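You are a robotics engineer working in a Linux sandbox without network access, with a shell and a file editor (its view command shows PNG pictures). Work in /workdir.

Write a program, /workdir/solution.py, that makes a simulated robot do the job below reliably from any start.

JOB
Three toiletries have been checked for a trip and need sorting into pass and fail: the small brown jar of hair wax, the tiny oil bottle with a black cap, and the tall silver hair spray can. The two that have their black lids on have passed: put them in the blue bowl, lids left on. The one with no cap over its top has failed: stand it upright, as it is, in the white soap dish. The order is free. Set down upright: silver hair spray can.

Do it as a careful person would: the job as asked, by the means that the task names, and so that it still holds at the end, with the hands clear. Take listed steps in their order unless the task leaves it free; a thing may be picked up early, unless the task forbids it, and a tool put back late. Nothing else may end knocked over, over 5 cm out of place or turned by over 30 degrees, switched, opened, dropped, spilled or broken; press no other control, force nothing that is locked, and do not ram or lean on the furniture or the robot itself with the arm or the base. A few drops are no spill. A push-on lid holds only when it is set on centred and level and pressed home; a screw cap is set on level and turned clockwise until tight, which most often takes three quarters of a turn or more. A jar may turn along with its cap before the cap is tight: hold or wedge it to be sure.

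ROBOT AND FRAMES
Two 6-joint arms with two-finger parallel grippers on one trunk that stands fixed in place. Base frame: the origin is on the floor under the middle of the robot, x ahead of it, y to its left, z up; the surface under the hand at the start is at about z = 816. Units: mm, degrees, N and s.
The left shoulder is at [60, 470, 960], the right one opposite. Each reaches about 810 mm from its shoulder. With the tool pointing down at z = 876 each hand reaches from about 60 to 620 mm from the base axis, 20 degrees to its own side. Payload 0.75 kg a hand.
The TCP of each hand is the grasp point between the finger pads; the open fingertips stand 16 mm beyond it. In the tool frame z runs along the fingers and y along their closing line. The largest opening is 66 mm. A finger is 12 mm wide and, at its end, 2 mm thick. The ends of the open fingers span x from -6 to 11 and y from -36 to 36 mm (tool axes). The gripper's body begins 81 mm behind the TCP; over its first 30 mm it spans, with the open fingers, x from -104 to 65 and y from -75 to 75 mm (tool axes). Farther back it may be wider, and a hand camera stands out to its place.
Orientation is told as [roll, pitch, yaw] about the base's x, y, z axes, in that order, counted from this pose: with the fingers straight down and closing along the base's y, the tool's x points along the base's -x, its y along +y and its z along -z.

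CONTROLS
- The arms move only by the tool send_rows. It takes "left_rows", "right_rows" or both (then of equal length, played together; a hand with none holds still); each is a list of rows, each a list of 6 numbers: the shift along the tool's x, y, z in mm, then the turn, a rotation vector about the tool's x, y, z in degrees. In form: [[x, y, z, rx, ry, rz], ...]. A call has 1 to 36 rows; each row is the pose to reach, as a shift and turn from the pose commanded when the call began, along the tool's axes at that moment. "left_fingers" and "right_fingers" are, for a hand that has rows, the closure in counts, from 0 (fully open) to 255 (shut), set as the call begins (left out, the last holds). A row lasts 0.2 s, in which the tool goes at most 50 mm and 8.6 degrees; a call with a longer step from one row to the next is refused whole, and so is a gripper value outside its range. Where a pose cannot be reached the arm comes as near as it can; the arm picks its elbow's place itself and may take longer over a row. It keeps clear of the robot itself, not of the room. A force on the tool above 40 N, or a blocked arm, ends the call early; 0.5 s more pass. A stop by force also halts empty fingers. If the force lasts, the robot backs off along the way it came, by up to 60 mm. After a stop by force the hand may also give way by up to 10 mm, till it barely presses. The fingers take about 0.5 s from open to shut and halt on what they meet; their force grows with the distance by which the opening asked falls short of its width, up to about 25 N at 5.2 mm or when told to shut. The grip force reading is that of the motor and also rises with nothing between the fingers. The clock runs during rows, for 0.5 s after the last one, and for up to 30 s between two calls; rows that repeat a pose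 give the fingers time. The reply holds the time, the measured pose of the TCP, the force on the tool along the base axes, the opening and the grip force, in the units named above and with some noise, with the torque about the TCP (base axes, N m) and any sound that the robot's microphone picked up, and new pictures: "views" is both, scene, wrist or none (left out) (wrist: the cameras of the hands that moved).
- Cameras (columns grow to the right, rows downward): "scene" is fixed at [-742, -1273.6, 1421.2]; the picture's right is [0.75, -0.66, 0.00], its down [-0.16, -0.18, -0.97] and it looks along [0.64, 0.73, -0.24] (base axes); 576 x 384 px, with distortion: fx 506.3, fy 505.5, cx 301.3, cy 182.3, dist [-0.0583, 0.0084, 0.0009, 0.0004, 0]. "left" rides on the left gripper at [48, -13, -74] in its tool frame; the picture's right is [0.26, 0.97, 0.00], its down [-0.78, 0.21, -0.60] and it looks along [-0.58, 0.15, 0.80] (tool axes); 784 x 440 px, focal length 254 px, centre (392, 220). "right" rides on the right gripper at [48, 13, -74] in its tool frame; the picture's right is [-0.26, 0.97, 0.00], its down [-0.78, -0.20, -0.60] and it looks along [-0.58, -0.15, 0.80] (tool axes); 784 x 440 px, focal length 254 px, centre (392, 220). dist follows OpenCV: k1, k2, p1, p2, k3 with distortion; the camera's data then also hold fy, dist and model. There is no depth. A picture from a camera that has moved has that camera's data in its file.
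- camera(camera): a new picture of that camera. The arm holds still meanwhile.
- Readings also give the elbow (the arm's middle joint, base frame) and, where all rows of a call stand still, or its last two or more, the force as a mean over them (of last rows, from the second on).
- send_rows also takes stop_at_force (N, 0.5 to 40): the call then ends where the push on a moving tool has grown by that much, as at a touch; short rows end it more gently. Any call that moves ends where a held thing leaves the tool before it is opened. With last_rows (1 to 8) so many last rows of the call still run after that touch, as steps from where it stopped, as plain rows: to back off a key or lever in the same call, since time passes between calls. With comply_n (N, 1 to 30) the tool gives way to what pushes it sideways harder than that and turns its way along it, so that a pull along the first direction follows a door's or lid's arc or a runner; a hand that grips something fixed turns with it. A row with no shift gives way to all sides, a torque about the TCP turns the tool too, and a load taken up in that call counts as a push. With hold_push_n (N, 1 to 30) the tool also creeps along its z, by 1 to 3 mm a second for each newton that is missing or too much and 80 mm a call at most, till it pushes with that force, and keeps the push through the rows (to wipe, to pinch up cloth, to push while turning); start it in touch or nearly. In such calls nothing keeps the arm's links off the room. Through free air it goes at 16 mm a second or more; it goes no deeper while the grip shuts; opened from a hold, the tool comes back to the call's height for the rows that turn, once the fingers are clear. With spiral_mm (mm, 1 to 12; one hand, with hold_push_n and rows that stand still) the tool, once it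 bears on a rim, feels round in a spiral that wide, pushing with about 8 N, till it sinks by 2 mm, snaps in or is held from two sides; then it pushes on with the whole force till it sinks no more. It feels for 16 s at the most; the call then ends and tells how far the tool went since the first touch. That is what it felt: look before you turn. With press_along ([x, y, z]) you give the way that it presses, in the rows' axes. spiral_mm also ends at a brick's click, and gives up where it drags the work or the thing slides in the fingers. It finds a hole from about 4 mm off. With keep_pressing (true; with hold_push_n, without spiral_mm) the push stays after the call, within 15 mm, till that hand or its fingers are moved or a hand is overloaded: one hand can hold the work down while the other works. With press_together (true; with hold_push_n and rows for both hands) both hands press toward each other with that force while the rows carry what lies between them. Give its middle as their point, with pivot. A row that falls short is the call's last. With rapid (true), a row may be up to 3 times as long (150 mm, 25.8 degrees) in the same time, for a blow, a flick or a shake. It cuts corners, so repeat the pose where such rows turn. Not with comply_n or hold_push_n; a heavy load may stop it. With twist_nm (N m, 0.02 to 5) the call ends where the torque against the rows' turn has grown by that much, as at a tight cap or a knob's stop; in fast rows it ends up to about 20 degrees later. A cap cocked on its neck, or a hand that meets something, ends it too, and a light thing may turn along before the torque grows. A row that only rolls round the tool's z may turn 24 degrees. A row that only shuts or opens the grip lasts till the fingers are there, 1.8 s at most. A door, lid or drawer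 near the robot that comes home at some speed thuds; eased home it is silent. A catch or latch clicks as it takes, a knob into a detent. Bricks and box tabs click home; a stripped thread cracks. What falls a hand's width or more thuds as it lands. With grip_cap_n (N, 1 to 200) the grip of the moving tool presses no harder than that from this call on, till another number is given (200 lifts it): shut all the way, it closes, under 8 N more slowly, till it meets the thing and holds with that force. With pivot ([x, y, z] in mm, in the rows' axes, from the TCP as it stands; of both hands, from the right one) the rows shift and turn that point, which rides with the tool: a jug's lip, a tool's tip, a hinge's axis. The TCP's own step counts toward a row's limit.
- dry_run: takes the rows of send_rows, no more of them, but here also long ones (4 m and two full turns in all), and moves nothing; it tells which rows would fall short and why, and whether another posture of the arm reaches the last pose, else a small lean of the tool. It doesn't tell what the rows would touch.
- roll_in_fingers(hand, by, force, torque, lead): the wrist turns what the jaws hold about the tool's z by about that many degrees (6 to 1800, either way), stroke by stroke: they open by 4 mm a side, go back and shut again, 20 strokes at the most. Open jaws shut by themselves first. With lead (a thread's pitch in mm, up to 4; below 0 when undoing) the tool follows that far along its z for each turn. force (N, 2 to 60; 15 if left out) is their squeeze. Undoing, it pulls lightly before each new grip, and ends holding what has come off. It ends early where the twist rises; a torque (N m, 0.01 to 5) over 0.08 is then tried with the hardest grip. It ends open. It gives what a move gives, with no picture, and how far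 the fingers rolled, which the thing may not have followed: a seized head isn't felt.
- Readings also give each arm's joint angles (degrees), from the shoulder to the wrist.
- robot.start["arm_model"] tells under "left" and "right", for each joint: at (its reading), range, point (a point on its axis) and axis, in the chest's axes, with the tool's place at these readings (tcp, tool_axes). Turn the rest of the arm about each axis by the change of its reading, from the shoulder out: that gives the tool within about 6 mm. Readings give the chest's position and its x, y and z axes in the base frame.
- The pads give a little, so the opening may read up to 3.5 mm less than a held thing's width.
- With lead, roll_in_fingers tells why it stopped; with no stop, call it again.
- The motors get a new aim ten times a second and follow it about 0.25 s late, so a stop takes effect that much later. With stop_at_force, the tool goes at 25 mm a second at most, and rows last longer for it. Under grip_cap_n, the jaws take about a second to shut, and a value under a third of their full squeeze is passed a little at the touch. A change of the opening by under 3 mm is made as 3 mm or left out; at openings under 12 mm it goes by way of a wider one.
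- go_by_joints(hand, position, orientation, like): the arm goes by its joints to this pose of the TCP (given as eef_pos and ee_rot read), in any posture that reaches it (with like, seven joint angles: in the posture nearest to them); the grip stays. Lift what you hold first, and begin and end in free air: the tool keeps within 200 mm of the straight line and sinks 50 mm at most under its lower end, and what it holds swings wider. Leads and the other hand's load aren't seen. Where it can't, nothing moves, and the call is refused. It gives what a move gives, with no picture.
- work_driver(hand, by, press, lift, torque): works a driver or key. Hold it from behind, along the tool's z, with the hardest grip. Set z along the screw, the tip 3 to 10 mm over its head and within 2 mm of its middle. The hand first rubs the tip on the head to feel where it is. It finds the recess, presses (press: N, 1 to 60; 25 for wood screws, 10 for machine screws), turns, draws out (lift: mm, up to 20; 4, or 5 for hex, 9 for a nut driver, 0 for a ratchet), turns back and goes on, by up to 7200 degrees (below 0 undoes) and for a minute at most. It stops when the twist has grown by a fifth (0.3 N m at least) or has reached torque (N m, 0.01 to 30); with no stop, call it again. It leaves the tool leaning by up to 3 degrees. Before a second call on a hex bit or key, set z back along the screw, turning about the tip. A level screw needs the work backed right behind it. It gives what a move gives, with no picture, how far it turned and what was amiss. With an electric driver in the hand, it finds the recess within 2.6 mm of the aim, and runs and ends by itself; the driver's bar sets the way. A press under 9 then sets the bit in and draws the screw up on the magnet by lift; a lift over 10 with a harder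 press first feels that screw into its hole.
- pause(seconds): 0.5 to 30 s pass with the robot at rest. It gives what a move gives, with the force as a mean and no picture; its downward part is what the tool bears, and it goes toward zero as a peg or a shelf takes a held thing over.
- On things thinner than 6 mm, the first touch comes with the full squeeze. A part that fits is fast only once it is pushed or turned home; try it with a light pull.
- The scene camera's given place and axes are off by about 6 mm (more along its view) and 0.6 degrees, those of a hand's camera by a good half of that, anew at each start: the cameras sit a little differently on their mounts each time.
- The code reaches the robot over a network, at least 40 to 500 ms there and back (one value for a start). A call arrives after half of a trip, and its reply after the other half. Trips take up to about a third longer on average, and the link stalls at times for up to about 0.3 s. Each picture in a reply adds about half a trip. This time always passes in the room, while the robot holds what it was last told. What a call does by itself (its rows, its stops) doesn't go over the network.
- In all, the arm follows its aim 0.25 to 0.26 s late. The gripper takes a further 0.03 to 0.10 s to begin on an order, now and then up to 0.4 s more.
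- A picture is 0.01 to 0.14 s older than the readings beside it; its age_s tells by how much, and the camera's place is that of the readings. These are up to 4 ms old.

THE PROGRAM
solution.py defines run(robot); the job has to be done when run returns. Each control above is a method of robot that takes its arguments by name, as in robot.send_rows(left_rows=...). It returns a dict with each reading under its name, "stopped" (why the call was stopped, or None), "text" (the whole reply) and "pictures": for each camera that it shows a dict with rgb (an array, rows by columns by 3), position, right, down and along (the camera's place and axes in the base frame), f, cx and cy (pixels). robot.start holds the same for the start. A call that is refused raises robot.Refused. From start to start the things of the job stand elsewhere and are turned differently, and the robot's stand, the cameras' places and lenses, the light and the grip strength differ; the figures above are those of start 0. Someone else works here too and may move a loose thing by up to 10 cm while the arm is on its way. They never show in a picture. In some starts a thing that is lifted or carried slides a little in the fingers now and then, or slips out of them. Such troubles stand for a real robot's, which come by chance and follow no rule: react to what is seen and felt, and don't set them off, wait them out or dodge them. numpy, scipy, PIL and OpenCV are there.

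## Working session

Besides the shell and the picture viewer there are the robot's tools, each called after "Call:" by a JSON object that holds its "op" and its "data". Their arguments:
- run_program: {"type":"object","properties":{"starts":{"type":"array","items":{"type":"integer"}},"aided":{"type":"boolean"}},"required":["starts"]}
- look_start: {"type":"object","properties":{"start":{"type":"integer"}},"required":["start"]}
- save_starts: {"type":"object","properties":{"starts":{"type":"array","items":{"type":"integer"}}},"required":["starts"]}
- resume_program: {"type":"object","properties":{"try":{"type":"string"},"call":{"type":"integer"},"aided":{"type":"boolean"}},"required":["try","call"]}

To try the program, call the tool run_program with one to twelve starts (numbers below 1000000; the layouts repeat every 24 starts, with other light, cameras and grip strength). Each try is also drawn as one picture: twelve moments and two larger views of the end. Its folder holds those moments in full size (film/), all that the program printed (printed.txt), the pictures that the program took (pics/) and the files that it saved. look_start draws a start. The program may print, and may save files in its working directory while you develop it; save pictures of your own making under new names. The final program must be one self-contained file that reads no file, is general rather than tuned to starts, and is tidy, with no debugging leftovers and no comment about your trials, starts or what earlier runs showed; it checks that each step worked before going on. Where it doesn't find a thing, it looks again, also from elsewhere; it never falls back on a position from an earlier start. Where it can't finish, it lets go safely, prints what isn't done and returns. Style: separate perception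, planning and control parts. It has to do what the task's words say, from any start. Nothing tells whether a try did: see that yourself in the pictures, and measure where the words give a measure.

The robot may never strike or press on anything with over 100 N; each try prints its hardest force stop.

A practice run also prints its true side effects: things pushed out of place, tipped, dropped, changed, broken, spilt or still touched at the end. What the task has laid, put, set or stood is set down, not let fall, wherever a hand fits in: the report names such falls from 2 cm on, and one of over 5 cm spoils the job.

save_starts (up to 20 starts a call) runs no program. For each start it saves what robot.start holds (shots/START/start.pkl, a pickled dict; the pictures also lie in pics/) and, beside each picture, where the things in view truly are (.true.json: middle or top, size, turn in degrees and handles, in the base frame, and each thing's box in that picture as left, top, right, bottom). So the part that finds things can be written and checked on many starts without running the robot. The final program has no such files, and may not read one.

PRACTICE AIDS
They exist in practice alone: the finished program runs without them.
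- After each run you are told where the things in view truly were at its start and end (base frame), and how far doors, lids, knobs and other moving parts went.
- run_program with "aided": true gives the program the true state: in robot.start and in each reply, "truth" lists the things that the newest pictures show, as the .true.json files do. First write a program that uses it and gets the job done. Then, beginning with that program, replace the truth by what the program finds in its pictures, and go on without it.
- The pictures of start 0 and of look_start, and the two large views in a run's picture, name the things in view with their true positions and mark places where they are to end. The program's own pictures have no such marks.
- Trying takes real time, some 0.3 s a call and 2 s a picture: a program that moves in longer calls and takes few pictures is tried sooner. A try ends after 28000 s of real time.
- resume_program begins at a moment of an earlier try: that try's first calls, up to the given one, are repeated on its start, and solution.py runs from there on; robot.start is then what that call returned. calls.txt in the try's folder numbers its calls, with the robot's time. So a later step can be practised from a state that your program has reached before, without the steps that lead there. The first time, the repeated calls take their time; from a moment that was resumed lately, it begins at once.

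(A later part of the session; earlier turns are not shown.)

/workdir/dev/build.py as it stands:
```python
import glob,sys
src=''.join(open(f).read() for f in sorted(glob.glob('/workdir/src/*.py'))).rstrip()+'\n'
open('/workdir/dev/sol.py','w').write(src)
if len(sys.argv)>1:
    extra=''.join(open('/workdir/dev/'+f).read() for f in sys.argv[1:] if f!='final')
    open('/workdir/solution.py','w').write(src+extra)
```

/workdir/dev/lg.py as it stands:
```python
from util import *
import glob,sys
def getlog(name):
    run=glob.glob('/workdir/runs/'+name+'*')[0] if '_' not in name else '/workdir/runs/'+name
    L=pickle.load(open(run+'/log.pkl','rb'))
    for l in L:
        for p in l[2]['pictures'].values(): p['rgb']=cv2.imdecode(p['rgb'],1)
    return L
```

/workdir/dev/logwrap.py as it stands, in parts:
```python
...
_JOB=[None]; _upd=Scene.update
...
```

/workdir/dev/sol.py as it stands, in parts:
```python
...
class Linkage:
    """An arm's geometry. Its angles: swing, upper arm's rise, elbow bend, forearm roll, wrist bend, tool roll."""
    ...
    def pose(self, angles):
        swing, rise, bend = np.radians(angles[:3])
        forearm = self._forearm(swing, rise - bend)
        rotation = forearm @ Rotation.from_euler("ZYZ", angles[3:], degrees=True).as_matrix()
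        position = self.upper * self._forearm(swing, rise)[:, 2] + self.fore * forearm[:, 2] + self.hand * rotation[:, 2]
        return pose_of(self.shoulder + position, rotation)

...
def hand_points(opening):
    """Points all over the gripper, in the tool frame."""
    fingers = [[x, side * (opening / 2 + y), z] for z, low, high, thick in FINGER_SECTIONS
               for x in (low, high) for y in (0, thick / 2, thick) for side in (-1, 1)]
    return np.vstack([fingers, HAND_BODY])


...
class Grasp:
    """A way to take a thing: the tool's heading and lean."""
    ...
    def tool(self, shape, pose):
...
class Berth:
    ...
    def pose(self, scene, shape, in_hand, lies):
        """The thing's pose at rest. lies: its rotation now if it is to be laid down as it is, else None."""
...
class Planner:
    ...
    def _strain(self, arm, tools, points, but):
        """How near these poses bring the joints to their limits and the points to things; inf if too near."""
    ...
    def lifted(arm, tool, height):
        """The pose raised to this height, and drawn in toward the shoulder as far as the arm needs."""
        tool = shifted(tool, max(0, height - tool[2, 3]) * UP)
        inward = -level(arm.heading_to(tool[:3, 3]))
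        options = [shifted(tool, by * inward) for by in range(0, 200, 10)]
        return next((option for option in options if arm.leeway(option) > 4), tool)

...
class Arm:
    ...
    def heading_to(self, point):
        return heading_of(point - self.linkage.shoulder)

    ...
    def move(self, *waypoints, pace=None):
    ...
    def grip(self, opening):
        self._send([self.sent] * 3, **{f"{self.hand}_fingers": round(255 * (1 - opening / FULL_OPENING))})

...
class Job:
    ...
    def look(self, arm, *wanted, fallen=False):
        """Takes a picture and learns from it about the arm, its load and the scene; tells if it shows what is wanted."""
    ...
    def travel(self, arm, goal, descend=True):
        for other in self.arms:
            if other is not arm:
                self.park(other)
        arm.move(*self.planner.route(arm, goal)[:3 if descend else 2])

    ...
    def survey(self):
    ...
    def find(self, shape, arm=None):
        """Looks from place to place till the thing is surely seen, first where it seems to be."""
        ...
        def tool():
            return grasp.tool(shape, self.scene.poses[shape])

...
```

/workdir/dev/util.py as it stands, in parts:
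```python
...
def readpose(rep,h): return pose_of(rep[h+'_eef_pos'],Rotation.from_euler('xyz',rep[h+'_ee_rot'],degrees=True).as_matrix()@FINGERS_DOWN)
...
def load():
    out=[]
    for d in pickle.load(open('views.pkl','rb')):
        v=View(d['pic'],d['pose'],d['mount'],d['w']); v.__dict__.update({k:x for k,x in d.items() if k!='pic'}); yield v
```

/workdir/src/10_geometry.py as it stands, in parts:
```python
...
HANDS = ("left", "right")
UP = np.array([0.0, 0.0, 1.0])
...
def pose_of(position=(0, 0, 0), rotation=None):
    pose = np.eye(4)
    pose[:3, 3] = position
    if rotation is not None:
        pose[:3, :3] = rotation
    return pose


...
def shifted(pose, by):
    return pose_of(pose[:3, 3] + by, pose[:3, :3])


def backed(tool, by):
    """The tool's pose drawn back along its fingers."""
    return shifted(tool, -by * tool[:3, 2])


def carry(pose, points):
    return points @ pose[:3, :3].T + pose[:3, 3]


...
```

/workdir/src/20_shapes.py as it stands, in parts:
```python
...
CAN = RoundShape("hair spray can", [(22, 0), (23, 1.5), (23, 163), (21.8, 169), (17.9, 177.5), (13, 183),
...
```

```bash
cd /workdir/dev; for s in 1 3 5; do echo == $s; grep -n -m1 -B7 -A12 "slipped" ../runs/007_start$s/notes.txt | cut -c1-260; done; python3 - <<'EOF'
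from lg import *
for s in (1,3,5):
    L=getlog('007_start%d'%s)
    for i,l in enumerate(L):
        if l[2].get('stopped') and 'force' not in l[2]['stopped']:
            print(s,i,l[2]['stopped'],len(l[1]['left_rows']))
            for k in range(i-3,i+2):
                r=L[k][2]; print('  ',k,r['clock'],r['left_eef_pos'],r['left_gripper_width'],r['left_grip_force'],[(t['centre'],t['tilt'],t['foot_top_z']) for t in r['truth'] if t['name']=='hair spray can'],{a:b for a,b in r.items() if 'sound' in a})
EOF
```

```text
== 1
32-left_moment: [0.24, 0.28, 0.01]
33-left_gripper_width: 0.0
34-left_grip_force: 25.4
35-left_joint angles: [24.0, -17.4, 0.0, 118.0, 0.4, 68.2, 3.1]
36-left_elbow: [30.0, 483.1, 1263.9]
37-right_eef_pos: 
38-[22 57s]     mv l travel [ 340  350 1011] miss [-0.1  1.4  4.3] dz -4.1 w 0.0 Fz 4.0
39:[22 57s] SETBACK the hair spray can slipped out of the fingers
40-[22 57s] RECOVER
41-[24 61s]     mv l recover [ 315  358 1132] miss [-1.7  1.   2.7] dz -2.2 w 65.9 Fz -9.9
42-[25 62s] FIND can
43-[26 64s]     mv l travel [ 337  359 1117] miss [ 1.5 -1.   1.4] dz -1.5 w 65.9 Fz 9.3
44-[27 65s]   look ['can'] dish [337 349 815] t0 0.81 e[1 4]; jar [332  31 814] t0 0.91 e[1 4]; bot [291 117 821] t0 0.84 e[ 1 10]; can? [591 409 815] t0 0.46 e[155  73] cpu 8.4
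45-[28 76s]     mv l travel [ 558  421 1117] miss [-0.5 -0.2 -1.5] dz 1.5 w 65.9 Fz 10.7
46-[29 77s]   look ['can'] can? [475 411 839] t90 0.34 e[140  76] cpu 3.1
47-[30 82s]     mv l travel [ 537  424 1117] miss [ 4.3 -0.1 -7.8] dz 7.5 w 65.9 Fz 13.5
48-[31 83s]   look ['can'] can? [518 411 839] t90 0.39 e[184  76] cpu 3.7
49-[32 88s]     mv l travel [ 560  426 1117] miss [-0.8 -0.7  5.7] dz -5.6 w 65.9 Fz -15.3
50-[33 89s]   look ['can'] can? [518 411 839] t90 0.24 e[184  76] cpu 3.0
51-[34 95s]     mv l travel [ 353  329 1117] miss [-4.8  0.9 -6. ] dz 6.3 w 65.9 Fz 9.5
== 3
32-left_moment: [-0.2, -0.09, -0.04]
33-left_gripper_width: 0.0
34-left_grip_force: 15.6
35-left_joint angles: [33.1, -6.6, 0.0, 104.6, -3.8, 74.5, 10.6]
36-left_elbow: [81.0, 455.9, 1265.2]
37-right_eef_pos
38-[23 57s]     mv l travel [ 381  277 1040] miss [-17.6   0.8  -2.6] dz 6.0 w 0.0 Fz -0.8
39:[23 57s] SETBACK the hair spray can slipped out of the fingers
40-[23 57s] RECOVER
41-[25 62s]     mv l recover [ 343  291 1152] miss [-0.8  0.6 -5.1] dz 5.2 w 66.0 Fz -11.4
42-[26 63s] FIND can
43-[27 65s]     mv l travel [ 368  293 1117] miss [-0.1  0.2  2.4] dz -2.4 w 66.0 Fz 9.8
44-[28 66s]   look ['can'] dish [427 349 818] t0 0.68 e[ 7 -2]; jar [337  77 818] t0 0.88 e[ 7 -4]; bot [296 157 819] t0 0.77 e[ 6 -4]; can [304 319 837] t90 0.56 e[19 -4] cpu 8.8
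45-[28 66s] RECOVER
46-[30 78s] RECOVER
47-[32 80s] RECOVER
48-[34 82s] RECOVER
49-[36 85s] RECOVER
50-[38 88s] RECOVER
51-[40 90s] RECOVER
== 5
29-left_moment: [-0.18, -0.19, 0.06]
30-left_gripper_width: 14.0
31-left_grip_force: 32.0
32-left_joint angles: [42.9, 17.8, 0.0, 73.5, 1.7, 77.5, -0.2]
33-left_elbow: [169.1, 368.9, 1227.1]
34-right_eef
35-[20 50s]     mv l travel [ 368  211 1042] miss [ 82.3  22.8 -32.9] dz 14.7 w 14.0 Fz -8.3
36:[20 50s] SETBACK the hair spray can slipped out of the fingers
37-[20 50s] RECOVER
38-[22 55s]     mv l recover [ 398  152 1144] miss [1.1 0.9 0.1] dz -0.4 w 66.0 Fz -15.9
39-[23 56s] FIND can
40-[24 58s]     mv l travel [ 422  146 1117] miss [-0.3  0.4 -3.2] dz 3.2 w 66.0 Fz -12.9
41-[25 59s]   look ['can'] dish [431 273 820] t0 0.79 e[3 5]; jar [384  14 821] t0 0.93 e[4 7]; bot [343  92 817] t0 0.87 e[3 5]; can [416 138 821] t0 0.84 e[4 6] cpu 0.4
42-[25 59s] PICK left can Grasp(heading=np.float64(-42.99150445327196), lean=12)
43-[26 62s]     mv l travel [ 400  153 1082] miss [-0.5 -0.3  0.3] dz -0.2 w 66.0 Fz 8.8
44-[27 62s]   look ['can'] dish [435 275 814] t0 0.79 e[7 7]; jar [385  15 821] t0 0.93 e[5 8]; bot [345  90 811] t0 0.87 e[5 3]; can [417 138 821] t0 0.84 e[5 6] cpu 0.4
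45-[28 64s]     mv l pick [ 402  153 1077] miss [1.3 0.3 2.8] dz -3.0 w 66.0 Fz 8.6
46-[29 65s]   look ['can'] jar [385  15 821] t0 0.93 e[6 8]; bot [346  92 816] t0 0.87 e[6 4]; can [418 138 821] t0 0.84 e[6 6] cpu 0.3
47-[30 67s]     mv l pick [ 410  146 1028] miss [-0.4  0.5  1.2] dz -1.0 w 66.0 Fz 6.5
48-[31 68s]   look ['can'] jar [386  14 822] t0 0.93 e[6 7]; bot [346  90 816] t0 0.87 e[6 3]; can [418 137 821] t0 0.84 e[6 5] cpu 0.3
1 22 stopped in row 9 (left hand): the held thing left the tool; the commanded pose is now the measured one 9
   19 48.5 [424.1, 221.9, 958.7] 45.2 33.0 [([422.0, 220.0, 910.0], 1, [816.0, 1004.0])] {}
   20 52.5 [274.5, 281.6, 1032.5] 39.4 32.5 [([271.0, 277.0, 940.0], 2, [845.0, 1034.0])] {}
   21 53.3 [274.2, 281.6, 1032.4] 39.4 32.7 [([271.0, 277.0, 939.0], 2, [845.0, 1034.0])] {}
   22 56.9 [334.3, 346.5, 1013.0] 0.0 25.4 [([437.0, 337.0, 854.0], 101, [804.0, 904.0])] {}
   23 58.5 [334.4, 346.9, 1013.0] 65.9 0.1 [([436.0, 335.0, 854.0], 102, [803.0, 905.0])] {}
3 23 stopped in row 12 (left hand): the held thing left the tool; the commanded pose is now the measured one 13
   20 49.9 [270.3, 327.5, 1014.5] 66.0 0.1 [([275.0, 314.0, 910.0], 0, [816.0, 1004.0])] {}
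   21 52.5 [278.7, 319.9, 957.2] 66.0 0.0 [([275.0, 314.0, 910.0], 0, [816.0, 1004.0])] {}
   22 54.0 [279.6, 319.5, 956.7] 45.5 20.4 [([275.0, 313.0, 910.0], 0, [816.0, 1004.0])] {}
   23 57.4 [358.6, 290.5, 1025.8] 0.0 15.6 [([379.0, 283.0, 839.0], 90, [810.0, 868.0])] {}
   24 59.1 [358.7, 290.6, 1025.8] 66.0 0.0 [([379.0, 283.0, 839.0], 90, [810.0, 868.0])] {}
5 20 stopped in row 7 (left hand): the held thing left the tool; the commanded pose is now the measured one 12
   17 43.5 [406.4, 139.1, 1017.2] 66.0 0.1 [([414.0, 130.0, 910.0], 0, [816.0, 1004.0])] {}
   18 46.1 [414.0, 131.7, 961.3] 66.0 0.1 [([414.0, 130.0, 910.0], 0, [816.0, 1004.0])] {}
   19 47.7 [414.0, 131.8, 961.1] 45.2 32.0 [([414.0, 130.0, 910.0], 0, [816.0, 1004.0])] {}
   20 49.8 [412.9, 134.4, 1024.7] 14.0 32.0 [([412.0, 132.0, 910.0], 0, [816.0, 1004.0])] {}
   21 52.2 [413.0, 134.3, 1024.5] 66.0 0.1 [([412.0, 132.0, 910.0], 0, [816.0, 1004.0])] {}
```

```bash
cd /workdir && cat > dev/exp3.py <<'EOF'

def _exp(robot):
    job=Job(robot); _JOB[0]=job; job.survey(); arm=job.arms[0]
    job.find(CAN)
    CAN.grip=85
    P=job.scene.poses[CAN]
    g=[g for c,g in [(0,Grasp(arm.heading_to(P[:3,3])+a,60)) for a in (0,15,-15,30,-30,45,-45,60)] if job.planner._strain(arm,[backed(g.tool(CAN,P),b) for b in (0,40,80,120)],hand_points(66),[CAN])<60]
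    g=g[0]; tool=lambda: g.tool(CAN,job.scene.poses[CAN])
    job.travel(arm,job.planner.lifted(arm,backed(tool(),90),1080))
    arm.move(backed(tool(),90)); job.look(arm,CAN); arm.move(backed(tool(),60)); job.look(arm,CAN)
    arm.move(tool(),pace=7); arm.grip(0); arm.load=CAN; arm.in_hand=np.linalg.inv(arm.pose)@job.scene.poses[CAN]
    T=arm.pose; out=[]
    def rec():
        t=_TRUTH['hair spray can']; out.append('%.0f:%.0f/%.0f/t%d/w%.0f'%(_CLOCK[0],arm.pose[2,3]-T[2,3],arm.pose[2,3]-T[2,3]-(t['centre'][2]-910),t['tilt'],arm.opening))
    try:
        for z in range(15,136,15): arm.move(shifted(T,z*UP)); rec()
        for k in list(range(1,6))+list(range(4,-1,-1)): arm.move(shifted(T,[0,-20*k,135])); rec()
        for z in range(120,70,-15): arm.move(shifted(T,z*UP)); rec()
    except Setback as e: rec(); out.append(str(e))
    print(' '.join(out))
_run=_exp
EOF
python3 dev/build.py logwrap.py exp3.py && python3 -c "import solution"; python3 - <<'EOF'
import sys; sys.path.insert(0,'/workdir/dev')
from lg import *
L=getlog('007_start1'); s=L[0][2]; K=Linkage(s['arm_model']['left'],pose_of(s['chest position'])); print(K.low,K.high)
EOF
```

```text
[-110.     8.8   12.  -100.    10.  -160. ] [110.  150.  166.8 100.  126.  160. ]
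```

Call:
{"op": "run_program", "data": {"starts": [1,5,3], "aided": true}}

```text
start 1: the program ran to its end; ended at 72 s after 40 calls; force stops 0; side effects: hair spray is still touched; picture: runs/008_start1/film.png
truly, at the start (base frame, mm): hair wax tin middle [330.0, 27.0, 850.0], turned -90.0 degrees; small plastic bowl middle [394.0, -204.0, 852.0], turned -147.0 degrees; oil dropper bottle middle [290.0, 107.0, 856.0], turned -90.0 degrees; hair spray can middle [422.0, 221.0, 910.0], turned 60.0 degrees; soap dish top [334.0, 346.0, 826.0], turned 44.0 degrees; spray button middle [422.0, 221.0, 1013.0], slid to -0.0 (shut 0.0, open 3.0); wax tin lid middle [330.0, 27.0, 880.0], turned -90.0 degrees; lid middle [290.0, 107.0, 890.0], turned -90.0 degrees; pumice stone middle [440.0, 37.0, 833.0], turned -90.0 degrees; soap dish middle [334.0, 346.0, 828.0], turned 44.0 degrees
truly, at the end (base frame, mm): hair wax tin middle [330.0, 27.0, 850.0], turned -90.0 degrees; small plastic bowl middle [394.0, -204.0, 852.0], turned -147.0 degrees; oil dropper bottle middle [290.0, 107.0, 856.0], turned -90.0 degrees; hair spray can middle [421.0, 222.0, 983.0], turned 58.0 degrees; soap dish top [334.0, 346.0, 826.0], turned 44.0 degrees; spray button middle [420.0, 222.0, 1086.0], slid to -0.0 (shut 0.0, open 3.0); lid middle [290.0, 107.0, 890.0], turned -90.0 degrees; soap dish middle [334.0, 346.0, 828.0], turned 44.0 degrees; wax tin lid middle [330.0, 27.0, 880.0], turned -90.0 degrees; pumice stone middle [440.0, 37.0, 833.0], turned -90.0 degrees; sponge middle [580.0, 470.0, 832.0]; toothbrush middle [530.0, -550.0, 824.0], turned -95.0 degrees; soap pump middle [832.0, 274.0, 959.0], slid to -0.0 (shut 0.0, open 15.0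); nail brush middle [580.0, 580.0, 833.0], turned -5.0 degrees; hand wash bottle middle [840.0, 268.0, 878.0], turned -90.0 degrees; toothbrush middle [600.0, -540.0, 824.0], turned -86.0 degrees
truly, parts that move: spray button slides from 0 (shut) to 3 (open) mm: -0 at the start, -0 to -0 on the way, -0 at the end; soap pump slides from 0 (shut) to 15 (open) mm: -0 at the start, -0 to -0 on the way, -0 at the end
47:10/-0/t0/w45 48:31/-0/t0/w45 49:44/-1/t0/w45 50:60/-0/t0/w45 51:75/-1/t0/w45 52:92/-0/t0/w45 53:105/-1/t0/w45 54:120/-1/t0/w45 55:134/-1/t0/w45 56:138/-0/t0/w45 58:136/-1/t0/w45 59:135/0/t1/w45 60:134/-0/t1/w45 61:135/0/t1/w45 62:131/0/t1/w45 64:137/-0/t1/w45 65:134/-0/t1/w45 66:135/1/t1/w45 67:136/0/t1/w45 68:123/1/t1/w45 70:106/1/t1/w45 71:90/1/t1/w45 72:74/1/t0/w45

start 5: the program ran to its end; ended at 75 s after 40 calls; force stops 0; side effects: hair spray is still touched; hair spray does not stay where it was left; picture: runs/008_start5/film.png
truly, at the start (base frame, mm): hair wax tin middle [380.0, 7.0, 850.0], turned -90.0 degrees; small plastic bowl middle [418.0, -196.0, 852.0], turned -113.0 degrees; oil dropper bottle middle [340.0, 87.0, 856.0], turned -90.0 degrees; hair spray can middle [414.0, 130.0, 910.0], turned 22.0 degrees; soap dish top [428.0, 268.0, 826.0], turned -147.0 degrees; spray button middle [414.0, 130.0, 1013.0], slid to -0.0 (shut 0.0, open 3.0); wax tin lid middle [380.0, 7.0, 880.0], turned -90.0 degrees; lid middle [340.0, 87.0, 890.0], turned -90.0 degrees; pumice stone middle [490.0, 17.0, 833.0], turned -90.0 degrees; soap dish middle [428.0, 268.0, 828.0], turned -147.0 degrees
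truly, at the end (base frame, mm): hair wax tin middle [380.0, 7.0, 850.0], turned -90.0 degrees; small plastic bowl middle [418.0, -196.0, 852.0], turned -113.0 degrees; oil dropper bottle middle [340.0, 87.0, 856.0], turned -90.0 degrees; hair spray can middle [414.0, 129.0, 984.0], turned 23.0 degrees; soap dish top [428.0, 268.0, 826.0], turned -147.0 degrees; spray button middle [415.0, 129.0, 1087.0], slid to -0.0 (shut 0.0, open 3.0); lid middle [340.0, 87.0, 890.0], turned -90.0 degrees; wax tin lid middle [380.0, 7.0, 880.0], turned -90.0 degrees; pumice stone middle [490.0, 17.0, 833.0], turned -90.0 degrees; soap dish middle [428.0, 268.0, 828.0], turned -147.0 degrees; sponge middle [630.0, 470.0, 832.0]; toothbrush middle [580.0, -550.0, 824.0], turned -95.0 degrees
truly, parts that move: spray button slides from 0 (shut) to 3 (open) mm: -0 at the start, -0 to -0 on the way, -0 at the end
49:7/0/t1/w44 50:31/-0/t0/w44 52:46/-0/t0/w44 53:59/0/t0/w44 54:75/0/t0/w44 55:90/-0/t0/w44 56:105/-0/t0/w44 57:120/0/t0/w44 58:136/-0/t0/w44 59:139/0/t0/w44 60:135/-0/t0/w44 61:134/0/t0/w44 63:136/-0/t0/w44 64:135/1/t0/w44 65:130/-0/t0/w44 66:134/0/t0/w44 68:136/-0/t0/w44 69:135/-0/t0/w44 70:135/-1/t0/w44 71:126/-0/t1/w44 72:103/0/t1/w44 73:91/0/t0/w44 74:74/0/t0/w44

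start 3: the program ran to its end; ended at 79 s after 41 calls; force stops 0; side effects: hair spray is still touched; picture: runs/008_start3/film.png
truly, at the start (base frame, mm): hair wax tin middle [330.0, 81.0, 850.0], turned -90.0 degrees; small plastic bowl middle [323.0, -80.0, 852.0], turned -73.0 degrees; oil dropper bottle middle [290.0, 161.0, 856.0], turned -90.0 degrees; hair spray can middle [275.0, 314.0, 910.0], turned -120.0 degrees; soap dish top [420.0, 351.0, 826.0], turned -2.0 degrees; spray button middle [275.0, 314.0, 1013.0], slid to -0.0 (shut 0.0, open 3.0); toothbrush middle [530.0, -500.0, 824.0], turned -95.0 degrees; soap dish middle [420.0, 351.0, 828.0], turned -2.0 degrees; toothbrush middle [600.0, -490.0, 824.0], turned -86.0 degrees; lid middle [290.0, 161.0, 890.0], turned -90.0 degrees; wax tin lid middle [330.0, 81.0, 880.0], turned -90.0 degrees; comb middle [540.0, -750.0, 818.0], turned -83.0 degrees; tumbler middle [730.0, -420.0, 862.0], turned -90.0 degrees; sponge middle [580.0, 520.0, 832.0]; bar of soap middle [650.0, -710.0, 831.0], turned -102.0 degrees; pumice stone middle [440.0, 91.0, 833.0], turned -90.0 degrees
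truly, at the end (base frame, mm): hair wax tin middle [330.0, 81.0, 850.0], turned -90.0 degrees; small plastic bowl middle [323.0, -80.0, 852.0], turned -73.0 degrees; oil dropper bottle middle [290.0, 161.0, 856.0], turned -90.0 degrees; hair spray can middle [273.0, 320.0, 982.0], turned -120.0 degrees; soap dish top [420.0, 351.0, 826.0], turned -2.0 degrees; spray button middle [274.0, 318.0, 1085.0], slid to -0.0 (shut 0.0, open 3.0); lid middle [290.0, 161.0, 890.0], turned -90.0 degrees; soap dish middle [420.0, 351.0, 828.0], turned -2.0 degrees; wax tin lid middle [330.0, 81.0, 880.0], turned -90.0 degrees; pumice stone middle [440.0, 91.0, 833.0], turned -90.0 degrees; sponge middle [580.0, 520.0, 832.0]; toothbrush middle [530.0, -500.0, 824.0], turned -95.0 degrees; toothbrush middle [600.0, -490.0, 824.0], turned -86.0 degrees
truly, parts that move: spray button slides from 0 (shut) to 3 (open) mm: -0 at the start, -0 to -0 on the way, -0 at the end; top toiletry drawer slides from 0 (shut) to 400 (open) mm: 0 at the start, 0 to 0 on the way, 0 at the end
53:12/0/t1/w45 54:30/1/t0/w45 55:45/1/t0/w45 56:60/0/t0/w45 57:75/1/t0/w45 58:90/0/t0/w45 59:105/1/t0/w45 61:121/-0/t0/w45 62:135/1/t0/w45 63:135/0/t0/w45 64:135/0/t1/w45 65:133/-0/t0/w45 67:136/-0/t0/w45 68:135/-1/t0/w45 69:136/-1/t1/w45 70:135/-1/t1/w45 72:135/-0/t0/w45 73:137/-0/t0/w45 74:136/1/t0/w45 75:120/2/t1/w44 76:105/2/t1/w42 78:90/3/t1/w42 78:75/2/t1/w42
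```

```bash
cd /workdir/dev; cat > slides.py <<'EOF'
from lg import *
for run in sorted(sum([glob.glob('/workdir/runs/'+a+'*') for a in sys.argv[1:]],[])):
    L=pickle.load(open(run+'/log.pkl','rb')); out=[]
    for h in HANDS:
        prev=None
        for i,l in enumerate(L):
            r=l[2]; w=r[h+'_gripper_width']
            closed=l[1].get(h+'_fingers')
            if closed is not None and closed<250:
                if prev: out.append((prev[3],f'{h[0]}:{prev[4]}@{prev[3]} {r["clock"]-prev[5]:.0f}s F{prev[6]} '+' '.join(ev)))
                prev=None
            if closed==255 and w>20:
                T=readpose(r,h); c=[t for t in r['truth'] if t['name'] in('hair spray can','hair wax tin','oil dropper bottle')]
                if not c: continue
                t=min(c,key=lambda t:np.linalg.norm(t['centre']-T[:3,3])); prev=[t['name'],carry(np.linalg.inv(T),np.array(t['centre'])),w,i,t['name'][-3:],r['clock'],r[h+'_grip_force']]; ev=[]
            elif prev:
                t=[t for t in r['truth'] if t['name']==prev[0]]
                if t:
                    p=carry(np.linalg.inv(readpose(r,h)),np.array(t[0]['centre']))
                    if np.linalg.norm(p-prev[1])>3.2: ev.append(f'[{i} +{r["clock"]-prev[5]:.0f}s {np.round(p-prev[1]).astype(int)} w{w}]')
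                    prev[1]=p
    print(run.split('/')[-1]); [print('   ',o[1]) for o in sorted(out)]
EOF
python3 slides.py 006 007
```

```text
006_start0
    l:can@19 21s F24.9 
    r:tin@47 25s F24.5 [48 +5s [ 3 -5 -1] w51.1]
    r:tle@76 29s F24.5 [77 +6s [ 3 -5 -2] w30.7]
006_start11
    l:can@19 26s F24.9 
    r:tin@50 28s F25.3 [51 +5s [ 3 -7 26] w53.0]
    r:tle@80 32s F25.1 [81 +7s [ 1 -6 -2] w30.5]
006_start2
    l:can@19 25s F23.5 [22 +8s [2 2 1] w45.4]
    r:tin@48 30s F23.7 [49 +6s [1 2 5] w51.1]
007_start1
    l:can@19 10s F33.0 [20 +4s [ 8 -2 43] w39.4] [22 +8s [-85  34  83] w0.0]
    r:tin@54 22s F33.3 
    l:tle@82 18s F32.9 
    l:tle@105 18s F32.8 
    r:tle@130 39s F33.0 [131 +8s [-8  0  1] w30.0] [135 +16s [ -3   2 -14] w30.0] [137 +23s [ 7 -3  4] w30.0]
    r:tle@160 20s F33.0 
    r:tle@186 18s F33.3 
    r:tle@211 20s F33.0 
007_start2
    l:can@19 24s F22.5 [20 +4s [0 1 4] w45.4]
    r:tin@48 27s F22.9 [49 +6s [2 1 3] w51.1]
    l:tle@75 20s F22.7 
    l:tle@97 17s F23.2 
    l:tle@119 17s F23.1 
    l:tle@141 20s F22.7 
    l:tle@166 18s F22.5 
    l:tle@189 16s F23.0 
007_start3
    l:can@22 5s F20.4 [23 +3s [ -2   3 142] w0.0]
007_start4
    l:can@20 25s F32.6 
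    r:tin@49 28s F33.3 
    r:tle@77 22s F32.5 
    r:tle@99 20s F32.9 
    r:tle@121 24s F32.9 
    r:tle@147 24s F33.0 
    r:tle@172 19s F32.8 
    r:tle@195 13s F32.8 
007_start5
    l:can@19 4s F32.0 [20 +2s [13  1 62] w14.0]
    l:can@35 23s F32.4 
    r:tin@65 24s F32.7 [66 +5s [-3  0  4] w51.2]
    l:tle@93 18s F31.8 [94 +4s [ 4  0 19] w30.0]
    r:tle@117 27s F31.5 
    r:tle@145 16s F32.6 
    r:tle@168 34s F31.9 [173 +12s [ -5  -1 -17] w30.2] [175 +15s [19  1 -2] w30.4] [178 +22s [4 2 6] w30.0]
007_start6
    l:can@19 22s F23.3 
    r:tin@46 25s F23.1 [47 +5s [1 6 2] w51.2] [51 +13s [-1 -3 -1] w51.2]
    l:tle@75 19s F23.5 
    l:tle@98 16s F22.9 
    l:tle@121 16s F23.0 
    l:tle@142 20s F23.0 
    l:tle@166 16s F23.0 
    l:tle@188 17s F23.4 
007_start7
    l:can@19 23s F32.9 
    r:tin@48 23s F33.0 
    l:tle@76 19s F32.3 
    l:tle@100 20s F33.1 
    l:tle@123 18s F33.4 
    l:tle@146 17s F33.2 
    l:tle@169 17s F33.1 
    l:tle@192 17s F33.0 
007_start8
    l:can@21 22s F20.9 [22 +5s [1 2 3] w45.4] [30 +18s [0 0 4] w45.5]
    r:tin@48 22s F20.7 
    l:tle@74 21s F21.2 
    r:tle@100 18s F21.4 
    l:tle@125 18s F21.0 
    l:tle@149 20s F20.7 
    l:tle@175 22s F21.2 
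    l:tle@201 18s F20.4 
```

```bash
cd /workdir && ls . src dev runs && wc -l src/*.py && cat src/10_geometry.py src/15_linkage.py src/20_shapes.py
```

```text
.:
dev
pics
runs
shots
solution.py
src
start0
tools_truth.py
view

dev:
a1.py
a10.py
a11.py
a2.py
a3.py
a4.py
a5.py
a6.py
a7.py
a8.py
a9.py
build.py
cam.py
ed.py
exp1.py
exp2.py
exp3.py
exp_base.py
lg.py
logwrap.py
mont.py
show.py
slides.py
sol.py
tr.py
util.py
views.pkl

runs:
003_start1
004_start0
004_start11
004_start2
004_start21
004_start6
004_start8
005_start0
006_start0
006_start11
006_start2
007_start1
007_start2
007_start3
007_start4
007_start5
007_start6
007_start7
007_start8
008_start1
008_start3
008_start5

src:
10_geometry.py
15_linkage.py
20_shapes.py
30_perception.py
35_scene.py
40_planning.py
50_control.py
60_job.py
   95 src/10_geometry.py
   48 src/15_linkage.py
  189 src/20_shapes.py
  330 src/30_perception.py
  202 src/35_scene.py
  193 src/40_planning.py
  126 src/50_control.py
  194 src/60_job.py
 1377 total
"""Sort three toiletries: the lidded two into the bowl, the open spray can upright into the soap dish.

The parts, in order: geometry, shapes, perception, planning, control, and the job itself.
Lengths are in mm and angles in degrees; a pose is a 4 x 4 matrix in the base frame.
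"""
import copy
from dataclasses import dataclass

import cv2
import numpy as np
from scipy import ndimage
from scipy.spatial.transform import Rotation

COUNTER_Z = 816.0
HANDS = ("left", "right")
UP = np.array([0.0, 0.0, 1.0])


# ---------------------------------------------------------------- geometry

def pose_of(position=(0, 0, 0), rotation=None):
    pose = np.eye(4)
    pose[:3, 3] = position
    if rotation is not None:
        pose[:3, :3] = rotation
    return pose


def turn(rotvec):
    return Rotation.from_rotvec(rotvec, degrees=True).as_matrix()


def rotvec_of(rotation):
    return Rotation.from_matrix(rotation).as_rotvec(degrees=True)


def turn_about(point, rotation):
    return pose_of(point - rotation @ point, rotation)


def shifted(pose, by):
    return pose_of(pose[:3, 3] + by, pose[:3, :3])


def backed(tool, by):
    """The tool's pose drawn back along its fingers."""
    return shifted(tool, -by * tool[:3, 2])


def carry(pose, points):
    return points @ pose[:3, :3].T + pose[:3, 3]


def unit(vectors):
    return vectors / np.maximum(np.linalg.norm(vectors, axis=-1, keepdims=True), 1e-9)


def level(heading):
    return np.array([np.cos(np.radians(heading)), np.sin(np.radians(heading)), 0.0])


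def heading_of(vector):
    return np.degrees(np.arctan2(vector[1], vector[0]))


def tilt_of(pose):
    return np.degrees(np.arccos(np.clip(pose[2, 2], -1, 1)))


def righted(rotation):
    """The rotation, tipped the shortest way till its z is upright."""
    return turn(unit(np.cross(rotation[:, 2], UP)) * tilt_of(rotation)) @ rotation


def apart(a, b):
    """The distance between two poses as seen from above."""
    return np.linalg.norm(a[:2, 3] - b[:2, 3])


def blend(a, b, part):
    rotation = turn(part * rotvec_of(b[:3, :3] @ a[:3, :3].T)) @ a[:3, :3]
    return pose_of(a[:3, 3] + part * (b[:3, 3] - a[:3, 3]), rotation)


def ramp(value, low, high):
    return np.clip((value - low) / (high - low), 0, 1)


FINGERS_DOWN = np.diag([-1.0, 1.0, -1.0])


def tool_rotation(heading, lean):
    """Fingers down and closing level, then leaning so that they point toward the heading."""
    return turn(heading * UP) @ turn([0, -lean, 0]) @ FINGERS_DOWN


# ---------------------------------------------------------------- planning

class Linkage:
    """An arm's geometry. Its angles: swing, upper arm's rise, elbow bend, forearm roll, wrist bend, tool roll."""

    def __init__(self, model, chest):
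        points, readings, ranges = (np.array(model[key], float) for key in ("point", "at", "range"))
        shoulder, elbow, wrist = points[[1, 3, 5]]
        self.shoulder = carry(chest, shoulder)
        self.upper, self.fore, self.hand = (np.linalg.norm(b - a) for a, b in
                                            ((shoulder, elbow), (elbow, wrist), (wrist, np.array(model["tcp"]))))
        rise = np.degrees(np.arcsin((elbow - shoulder)[2] / self.upper))
        bend = np.degrees(np.arccos(unit(elbow - shoulder) @ unit(wrist - elbow)))
        self.low = np.array([-110, rise + readings[1] - ranges[1, 1], 12, -100, 10, ranges[6, 0] + 15])
        self.high = np.array([110, 150, bend - readings[3] + ranges[3, 1], 100, ranges[5, 1], ranges[6, 1] - 15])

    def angles(self, pose):
        to_wrist = pose[:3, 3] - self.hand * pose[:3, 2] - self.shoulder
        swing = np.arctan2(to_wrist[1], to_wrist[0])
        bend = np.arccos(np.clip((to_wrist @ to_wrist - self.upper ** 2 - self.fore ** 2) / (2 * self.upper * self.fore), -1, 1))
        rise = (np.arctan2(to_wrist[2], np.hypot(*to_wrist[:2]))
                + np.arctan2(self.fore * np.sin(bend), self.upper + self.fore * np.cos(bend)))
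        own = self._forearm(swing, rise - bend).T @ pose[:3, :3]
        roll, wrist = np.arctan2(own[1, 2], own[0, 2]), np.arccos(np.clip(own[2, 2], -1, 1))
        return np.degrees([swing, rise, bend, roll, wrist, np.arctan2(own[2, 1], -own[2, 0])])

    def pose(self, angles):
        swing, rise, bend = np.radians(angles[:3])
        forearm = self._forearm(swing, rise - bend)
        rotation = forearm @ Rotation.from_euler("ZYZ", angles[3:], degrees=True).as_matrix()
        position = self.upper * self._forearm(swing, rise)[:, 2] + self.fore * forearm[:, 2] + self.hand * rotation[:, 2]
        return pose_of(self.shoulder + position, rotation)

    def axes(self, angles):
        """The turn of the tool for one degree at each joint, as columns."""
        rotation = self.pose(angles)[:3, :3]
        return np.array([rotvec_of(self.pose(angles + step)[:3, :3] @ rotation.T) for step in np.eye(6)]).T

    @staticmethod
    def _forearm(swing, rise):
        """Axes of a link: x below it, y to its left, z along it."""
        (c, s), (cr, sr) = (np.cos(swing), np.sin(swing)), (np.cos(rise), np.sin(rise))
        return np.array([[c * sr, -s, c * cr], [s * sr, c, s * cr], [-cr, 0, sr]])

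    def leeway(self, angles):
        """Degrees left to the nearest limit of a joint; below zero the pose is out of reach."""
        return min((angles - self.low).min(), (self.high - angles).min())

# ---------------------------------------------------------------- shapes

class Shape:
    """A thing of the job. Its own frame has the origin in the middle of its foot, and z along its axis."""

    radius = height = 0.0
    surface = np.zeros((1, 3))

    def middle(self, pose):
        return pose[:3, 3] + self.height / 2 * pose[:3, 2]

    def rested(self, pose, support=None, base=COUNTER_Z * UP):
        """The pose raised or lowered till the thing rests on the support that stands at base, or on the counter."""
        points = carry(pose, self.surface) - base
        floor = support.floor_at(np.linalg.norm(points[:, :2], axis=1)) if support else 0.0
        return shifted(pose, (floor - points[:, 2]).max() * UP)

    def distance(self, points):
        """From these points (own frame) to the cylinder round the thing; below zero inside."""
        beyond = np.c_[np.hypot(points[:, 0], points[:, 1]) - self.radius,
                       np.abs(points[:, 2] - self.height / 2) - self.height / 2]
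        return np.linalg.norm(beyond.clip(min=0), axis=1) + beyond.max(axis=1).clip(max=0)


class RoundShape(Shape):
    """A body of revolution, given by its (radius, height) corners from the foot up.

    colours: bands of its side as (name, from, to); the last one is also its top's.
    grip: the height at which to take it.
    """

    cue = "edge"
    yaws = (0,)

    def __init__(self, name, corners, colours, grip=None):
        self.name, self.colours, self.grip = name, colours, grip
        self.corners = np.array(corners, float)
        self.radius, self.height = self.corners.max(axis=0)
        heights = np.r_[self.corners[:, 1], np.arange(20, self.height, 20)]
        self.surface = np.array([self.radius_at(z) * level(heading) + z * UP
                                 for z in heights for heading in range(0, 360, 30)])
        self._samples = {}

    @property
    def width(self):
        return 2 * self.radius_at(self.grip)

    def radius_at(self, z):
        return np.interp(z, self.corners[:, 1], self.corners[:, 0], left=-1, right=-1)

    def outline(self, eye, step):
        """Points on the outline as seen from the eye, with their outward normals (own frame)."""
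        far, azimuth = max(np.hypot(eye[0], eye[1]), 1e-3), np.arctan2(eye[1], eye[0])
        ring = np.vstack([[0, 0], self.corners, [0, self.height]])
        run = np.diff(ring, axis=0)
        out = unit(np.c_[run[:, 1], -run[:, 0]])
        lift = out[:, 1] * (eye[2] - ring[:-1, 1]) - out[:, 0] * ring[:-1, 0]
        rows = []
        for i in range(len(run)):
            if abs(lift[i]) < out[i, 0] * far:
                angle = np.arccos(-lift[i] / (out[i, 0] * far))
                a, b = (np.array([r * np.cos(angle) - far, r * np.sin(angle), z - eye[2]]) for r, z in ring[i:i + 2])
                count = round(np.linalg.norm(np.cross(unit(a + b), b - a)) / step + 0.3)
                for part in (np.arange(count) + 0.5) / max(count, 1):
                    rows += [[*(ring[i] + part * run[i]), side * angle, *out[i]] for side in (-1, 1)]
            if i and run[i - 1, 0] * run[i, 1] > run[i - 1, 1] * run[i, 0]:
                count = max(8, round(2 * np.pi * ring[i, 0] / step))
                for angle in (np.arange(count) + 0.5) * 2 * np.pi / count:
                    a, b = out[i - 1:i + 1, 0] * far * np.cos(angle) + lift[i - 1:i + 1]
                    if a * b < 0:
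                        rows.append([*ring[i], angle, *(abs(b) * out[i - 1] + abs(a) * out[i])])
        r, z, angle, out_r, out_z = np.array(rows).reshape(-1, 5).T
        cos, sin = np.cos(angle + azimuth), np.sin(angle + azimuth)
        points, normals = np.c_[r * cos, r * sin, z], unit(np.c_[out_r * cos, out_r * sin, out_z])
        seen = ~self._hidden(points + 0.3 * normals, eye) & ~self._hidden(points + 0.3 * normals, eye, -1)
        return points[seen], normals[seen]

    def _hidden(self, points, eye, way=1):
        sight = points[:, None] + way * np.arange(1, 120, 1.5)[:, None] * unit(eye - points)[:, None]
        return (np.hypot(sight[..., 0], sight[..., 1]) < self.radius_at(sight[..., 2])).any(axis=1)

    def patches(self, eye):
        """Points of known colour on the side that faces the eye, and the names of these colours."""
        azimuth = np.arctan2(eye[1], eye[0])
        points, names = [], []
        for name, low, high in self.colours if np.hypot(eye[0], eye[1]) > self.radius + 0.2 * abs(eye[2]) else []:
            for z in np.linspace(low, high, 3):
                for angle in azimuth + np.radians([-45, 0, 45]):
                    r = self.radius_at(z) + 0.3
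                    points.append([r * np.cos(angle), r * np.sin(angle), z])
                    names.append(name)
        name = self.colours[-1][0]
        for angle in np.radians([0, 90, 180, 270]):
            r = 0.6 * self.corners[-1, 0]
            points.append([r * np.cos(angle), r * np.sin(angle), self.height + 0.3])
            names.append(name)
        points = np.array(points)
        seen = ~self._hidden(points, eye)
        return points[seen], [name for name, keep in zip(names, seen) if keep]

    def groups(self, eyes):
        """Sorts many viewpoints into like ones: yields their indices, one eye for all, and their azimuths."""
        offset = eyes - [0, 0, self.height / 2]
        reach = np.linalg.norm(offset, axis=1)
        slope = np.round(np.degrees(np.arccos(offset[:, 2] / reach)) / 4).astype(int)
        size = np.round(np.log(reach) / 0.25).astype(int)
        keys = 100 * slope + size
        for key in np.unique(keys):
            index = np.flatnonzero(keys == key)
            polar, distance = np.radians(4 * (key // 100)), np.exp(0.25 * (key % 100))
            if key not in self._samples:
                eye = np.array([distance * np.sin(polar), 0, distance * np.cos(polar) + self.height / 2])
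                self._samples[key] = (*self.outline(eye, self.radius / 5), *self.patches(eye))
            yield index, self._samples[key], np.arctan2(eyes[index, 1], eyes[index, 0])


class BowlShape(RoundShape):
    """A round shape that is open at the top."""

    inside = np.array([(0, 7), (42, 7), (56, 18), (71, 42), (82, 70.5)])

    def floor_at(self, radius):
        return np.interp(radius, *self.inside.T)

    def distance(self, points):
        radii = np.arange(0, self.inside[-1, 0] + 0.1, 2.0)
        return np.hypot(np.hypot(points[:, :1], points[:, 1:2]) - radii, points[:, 2:] - self.floor_at(radii)).min(axis=1) - 2

    def holds(self, pose, shape, thing):
        place = carry(np.linalg.inv(pose), shape.middle(thing))
        return np.hypot(*place[:2]) < self.radius - 18 and place[2] < self.height + 15


class DishShape(Shape):
    """A shallow oblong dish, known by the thin bright lines of its rim and ribs."""

    name = "soap dish"
    cue = "ridge"
    yaws = range(0, 180, 9)
    half, corner = np.array([60.7, 43.1]), 24.0
    radius, height, floor = 68.0, 24.0, 10.0
    ribs, rib_half = (-30.9, -10.3, 10.3, 30.9), 21.0

    def floor_at(self, radius):
        return np.full_like(radius, self.floor)

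    def holds(self, pose, shape, thing):
        foot = carry(np.linalg.inv(pose), thing[:3, 3])
        return tilt_of(thing) < 6 and np.all(np.abs(foot[:2]) < self.half - shape.radius - 10)

    def outline(self, eye, step):
        angle = np.radians(np.arange(0.5, 360, 1.0))
        circle = np.c_[np.cos(angle), np.sin(angle)]
        rim = np.sign(circle) * (self.half - self.corner) + self.corner * circle
        rim = np.vstack([rim, rim[:1]])
        way = np.r_[0, np.cumsum(np.linalg.norm(np.diff(rim, axis=0), axis=1))]
        here, ahead = (np.c_[[np.interp(np.arange(0, way[-1] - 1, step) + k, way, c) for c in rim.T]].T for k in (0, 0.5))
        points = [[*point, self.height] for point in here]
        tangents = [[*tangent, 0] for tangent in ahead - here]
        for x in self.ribs:
            for y in np.arange(-self.rib_half + step / 2, self.rib_half, step):
                points.append([x, y, self.floor])
                tangents.append([0, 1, 0])
        points = np.array(points)
        return points, unit(np.cross(tangents, eye - points))

    def patches(self, eye):
        points = np.array([[x, y, self.floor] for x in (-40, -20, 0, 20, 40) for y in (-15, 15)], float)
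        return points, ["pale"] * len(points)

    def groups(self, eyes):
        eye = eyes.mean(axis=0)
        yield np.arange(len(eyes)), (*self.outline(eye, 10.0), *self.patches(eye)), np.zeros(len(eyes))


JAR = RoundShape("hair wax jar", [(24, 0), (25.7, 2), (25.7, 56), (27.7, 56.1), (27.7, 70), (26.3, 71.6)],
                 [("warm", 15, 45), ("black", 60, 69)], grip=38)
BOTTLE = RoundShape("oil bottle", [(14, 0), (15.6, 2), (15.6, 45), (13.8, 50), (10.8, 54.5), (8.5, 57), (8.5, 64),
                                   (11.6, 64.1), (11.6, 80), (10.2, 81.6)],
                    [("warm", 10, 50), ("black", 68, 79)], grip=37)
CAN = RoundShape("hair spray can", [(22, 0), (23, 1.5), (23, 163), (21.8, 169), (17.9, 177.5), (13, 183),
                                    (13, 188), (1.7, 188.1), (1.7, 191), (7.5, 191.1), (7.5, 201), (6.3, 202.7)],
                 [("grey", 15, 75), ("grey", 100, 160), ("pale", 192, 199)], grip=143)
BOWL = BowlShape("blue bowl", [(35, 0), (58, 15), (74, 40), (84, 70.5)], [("blue", 30, 66)])
DISH = DishShape()

GOALS = {JAR: BOWL, BOTTLE: BOWL, CAN: DISH}
SHAPES = (JAR, CAN, BOTTLE, BOWL, DISH)
```

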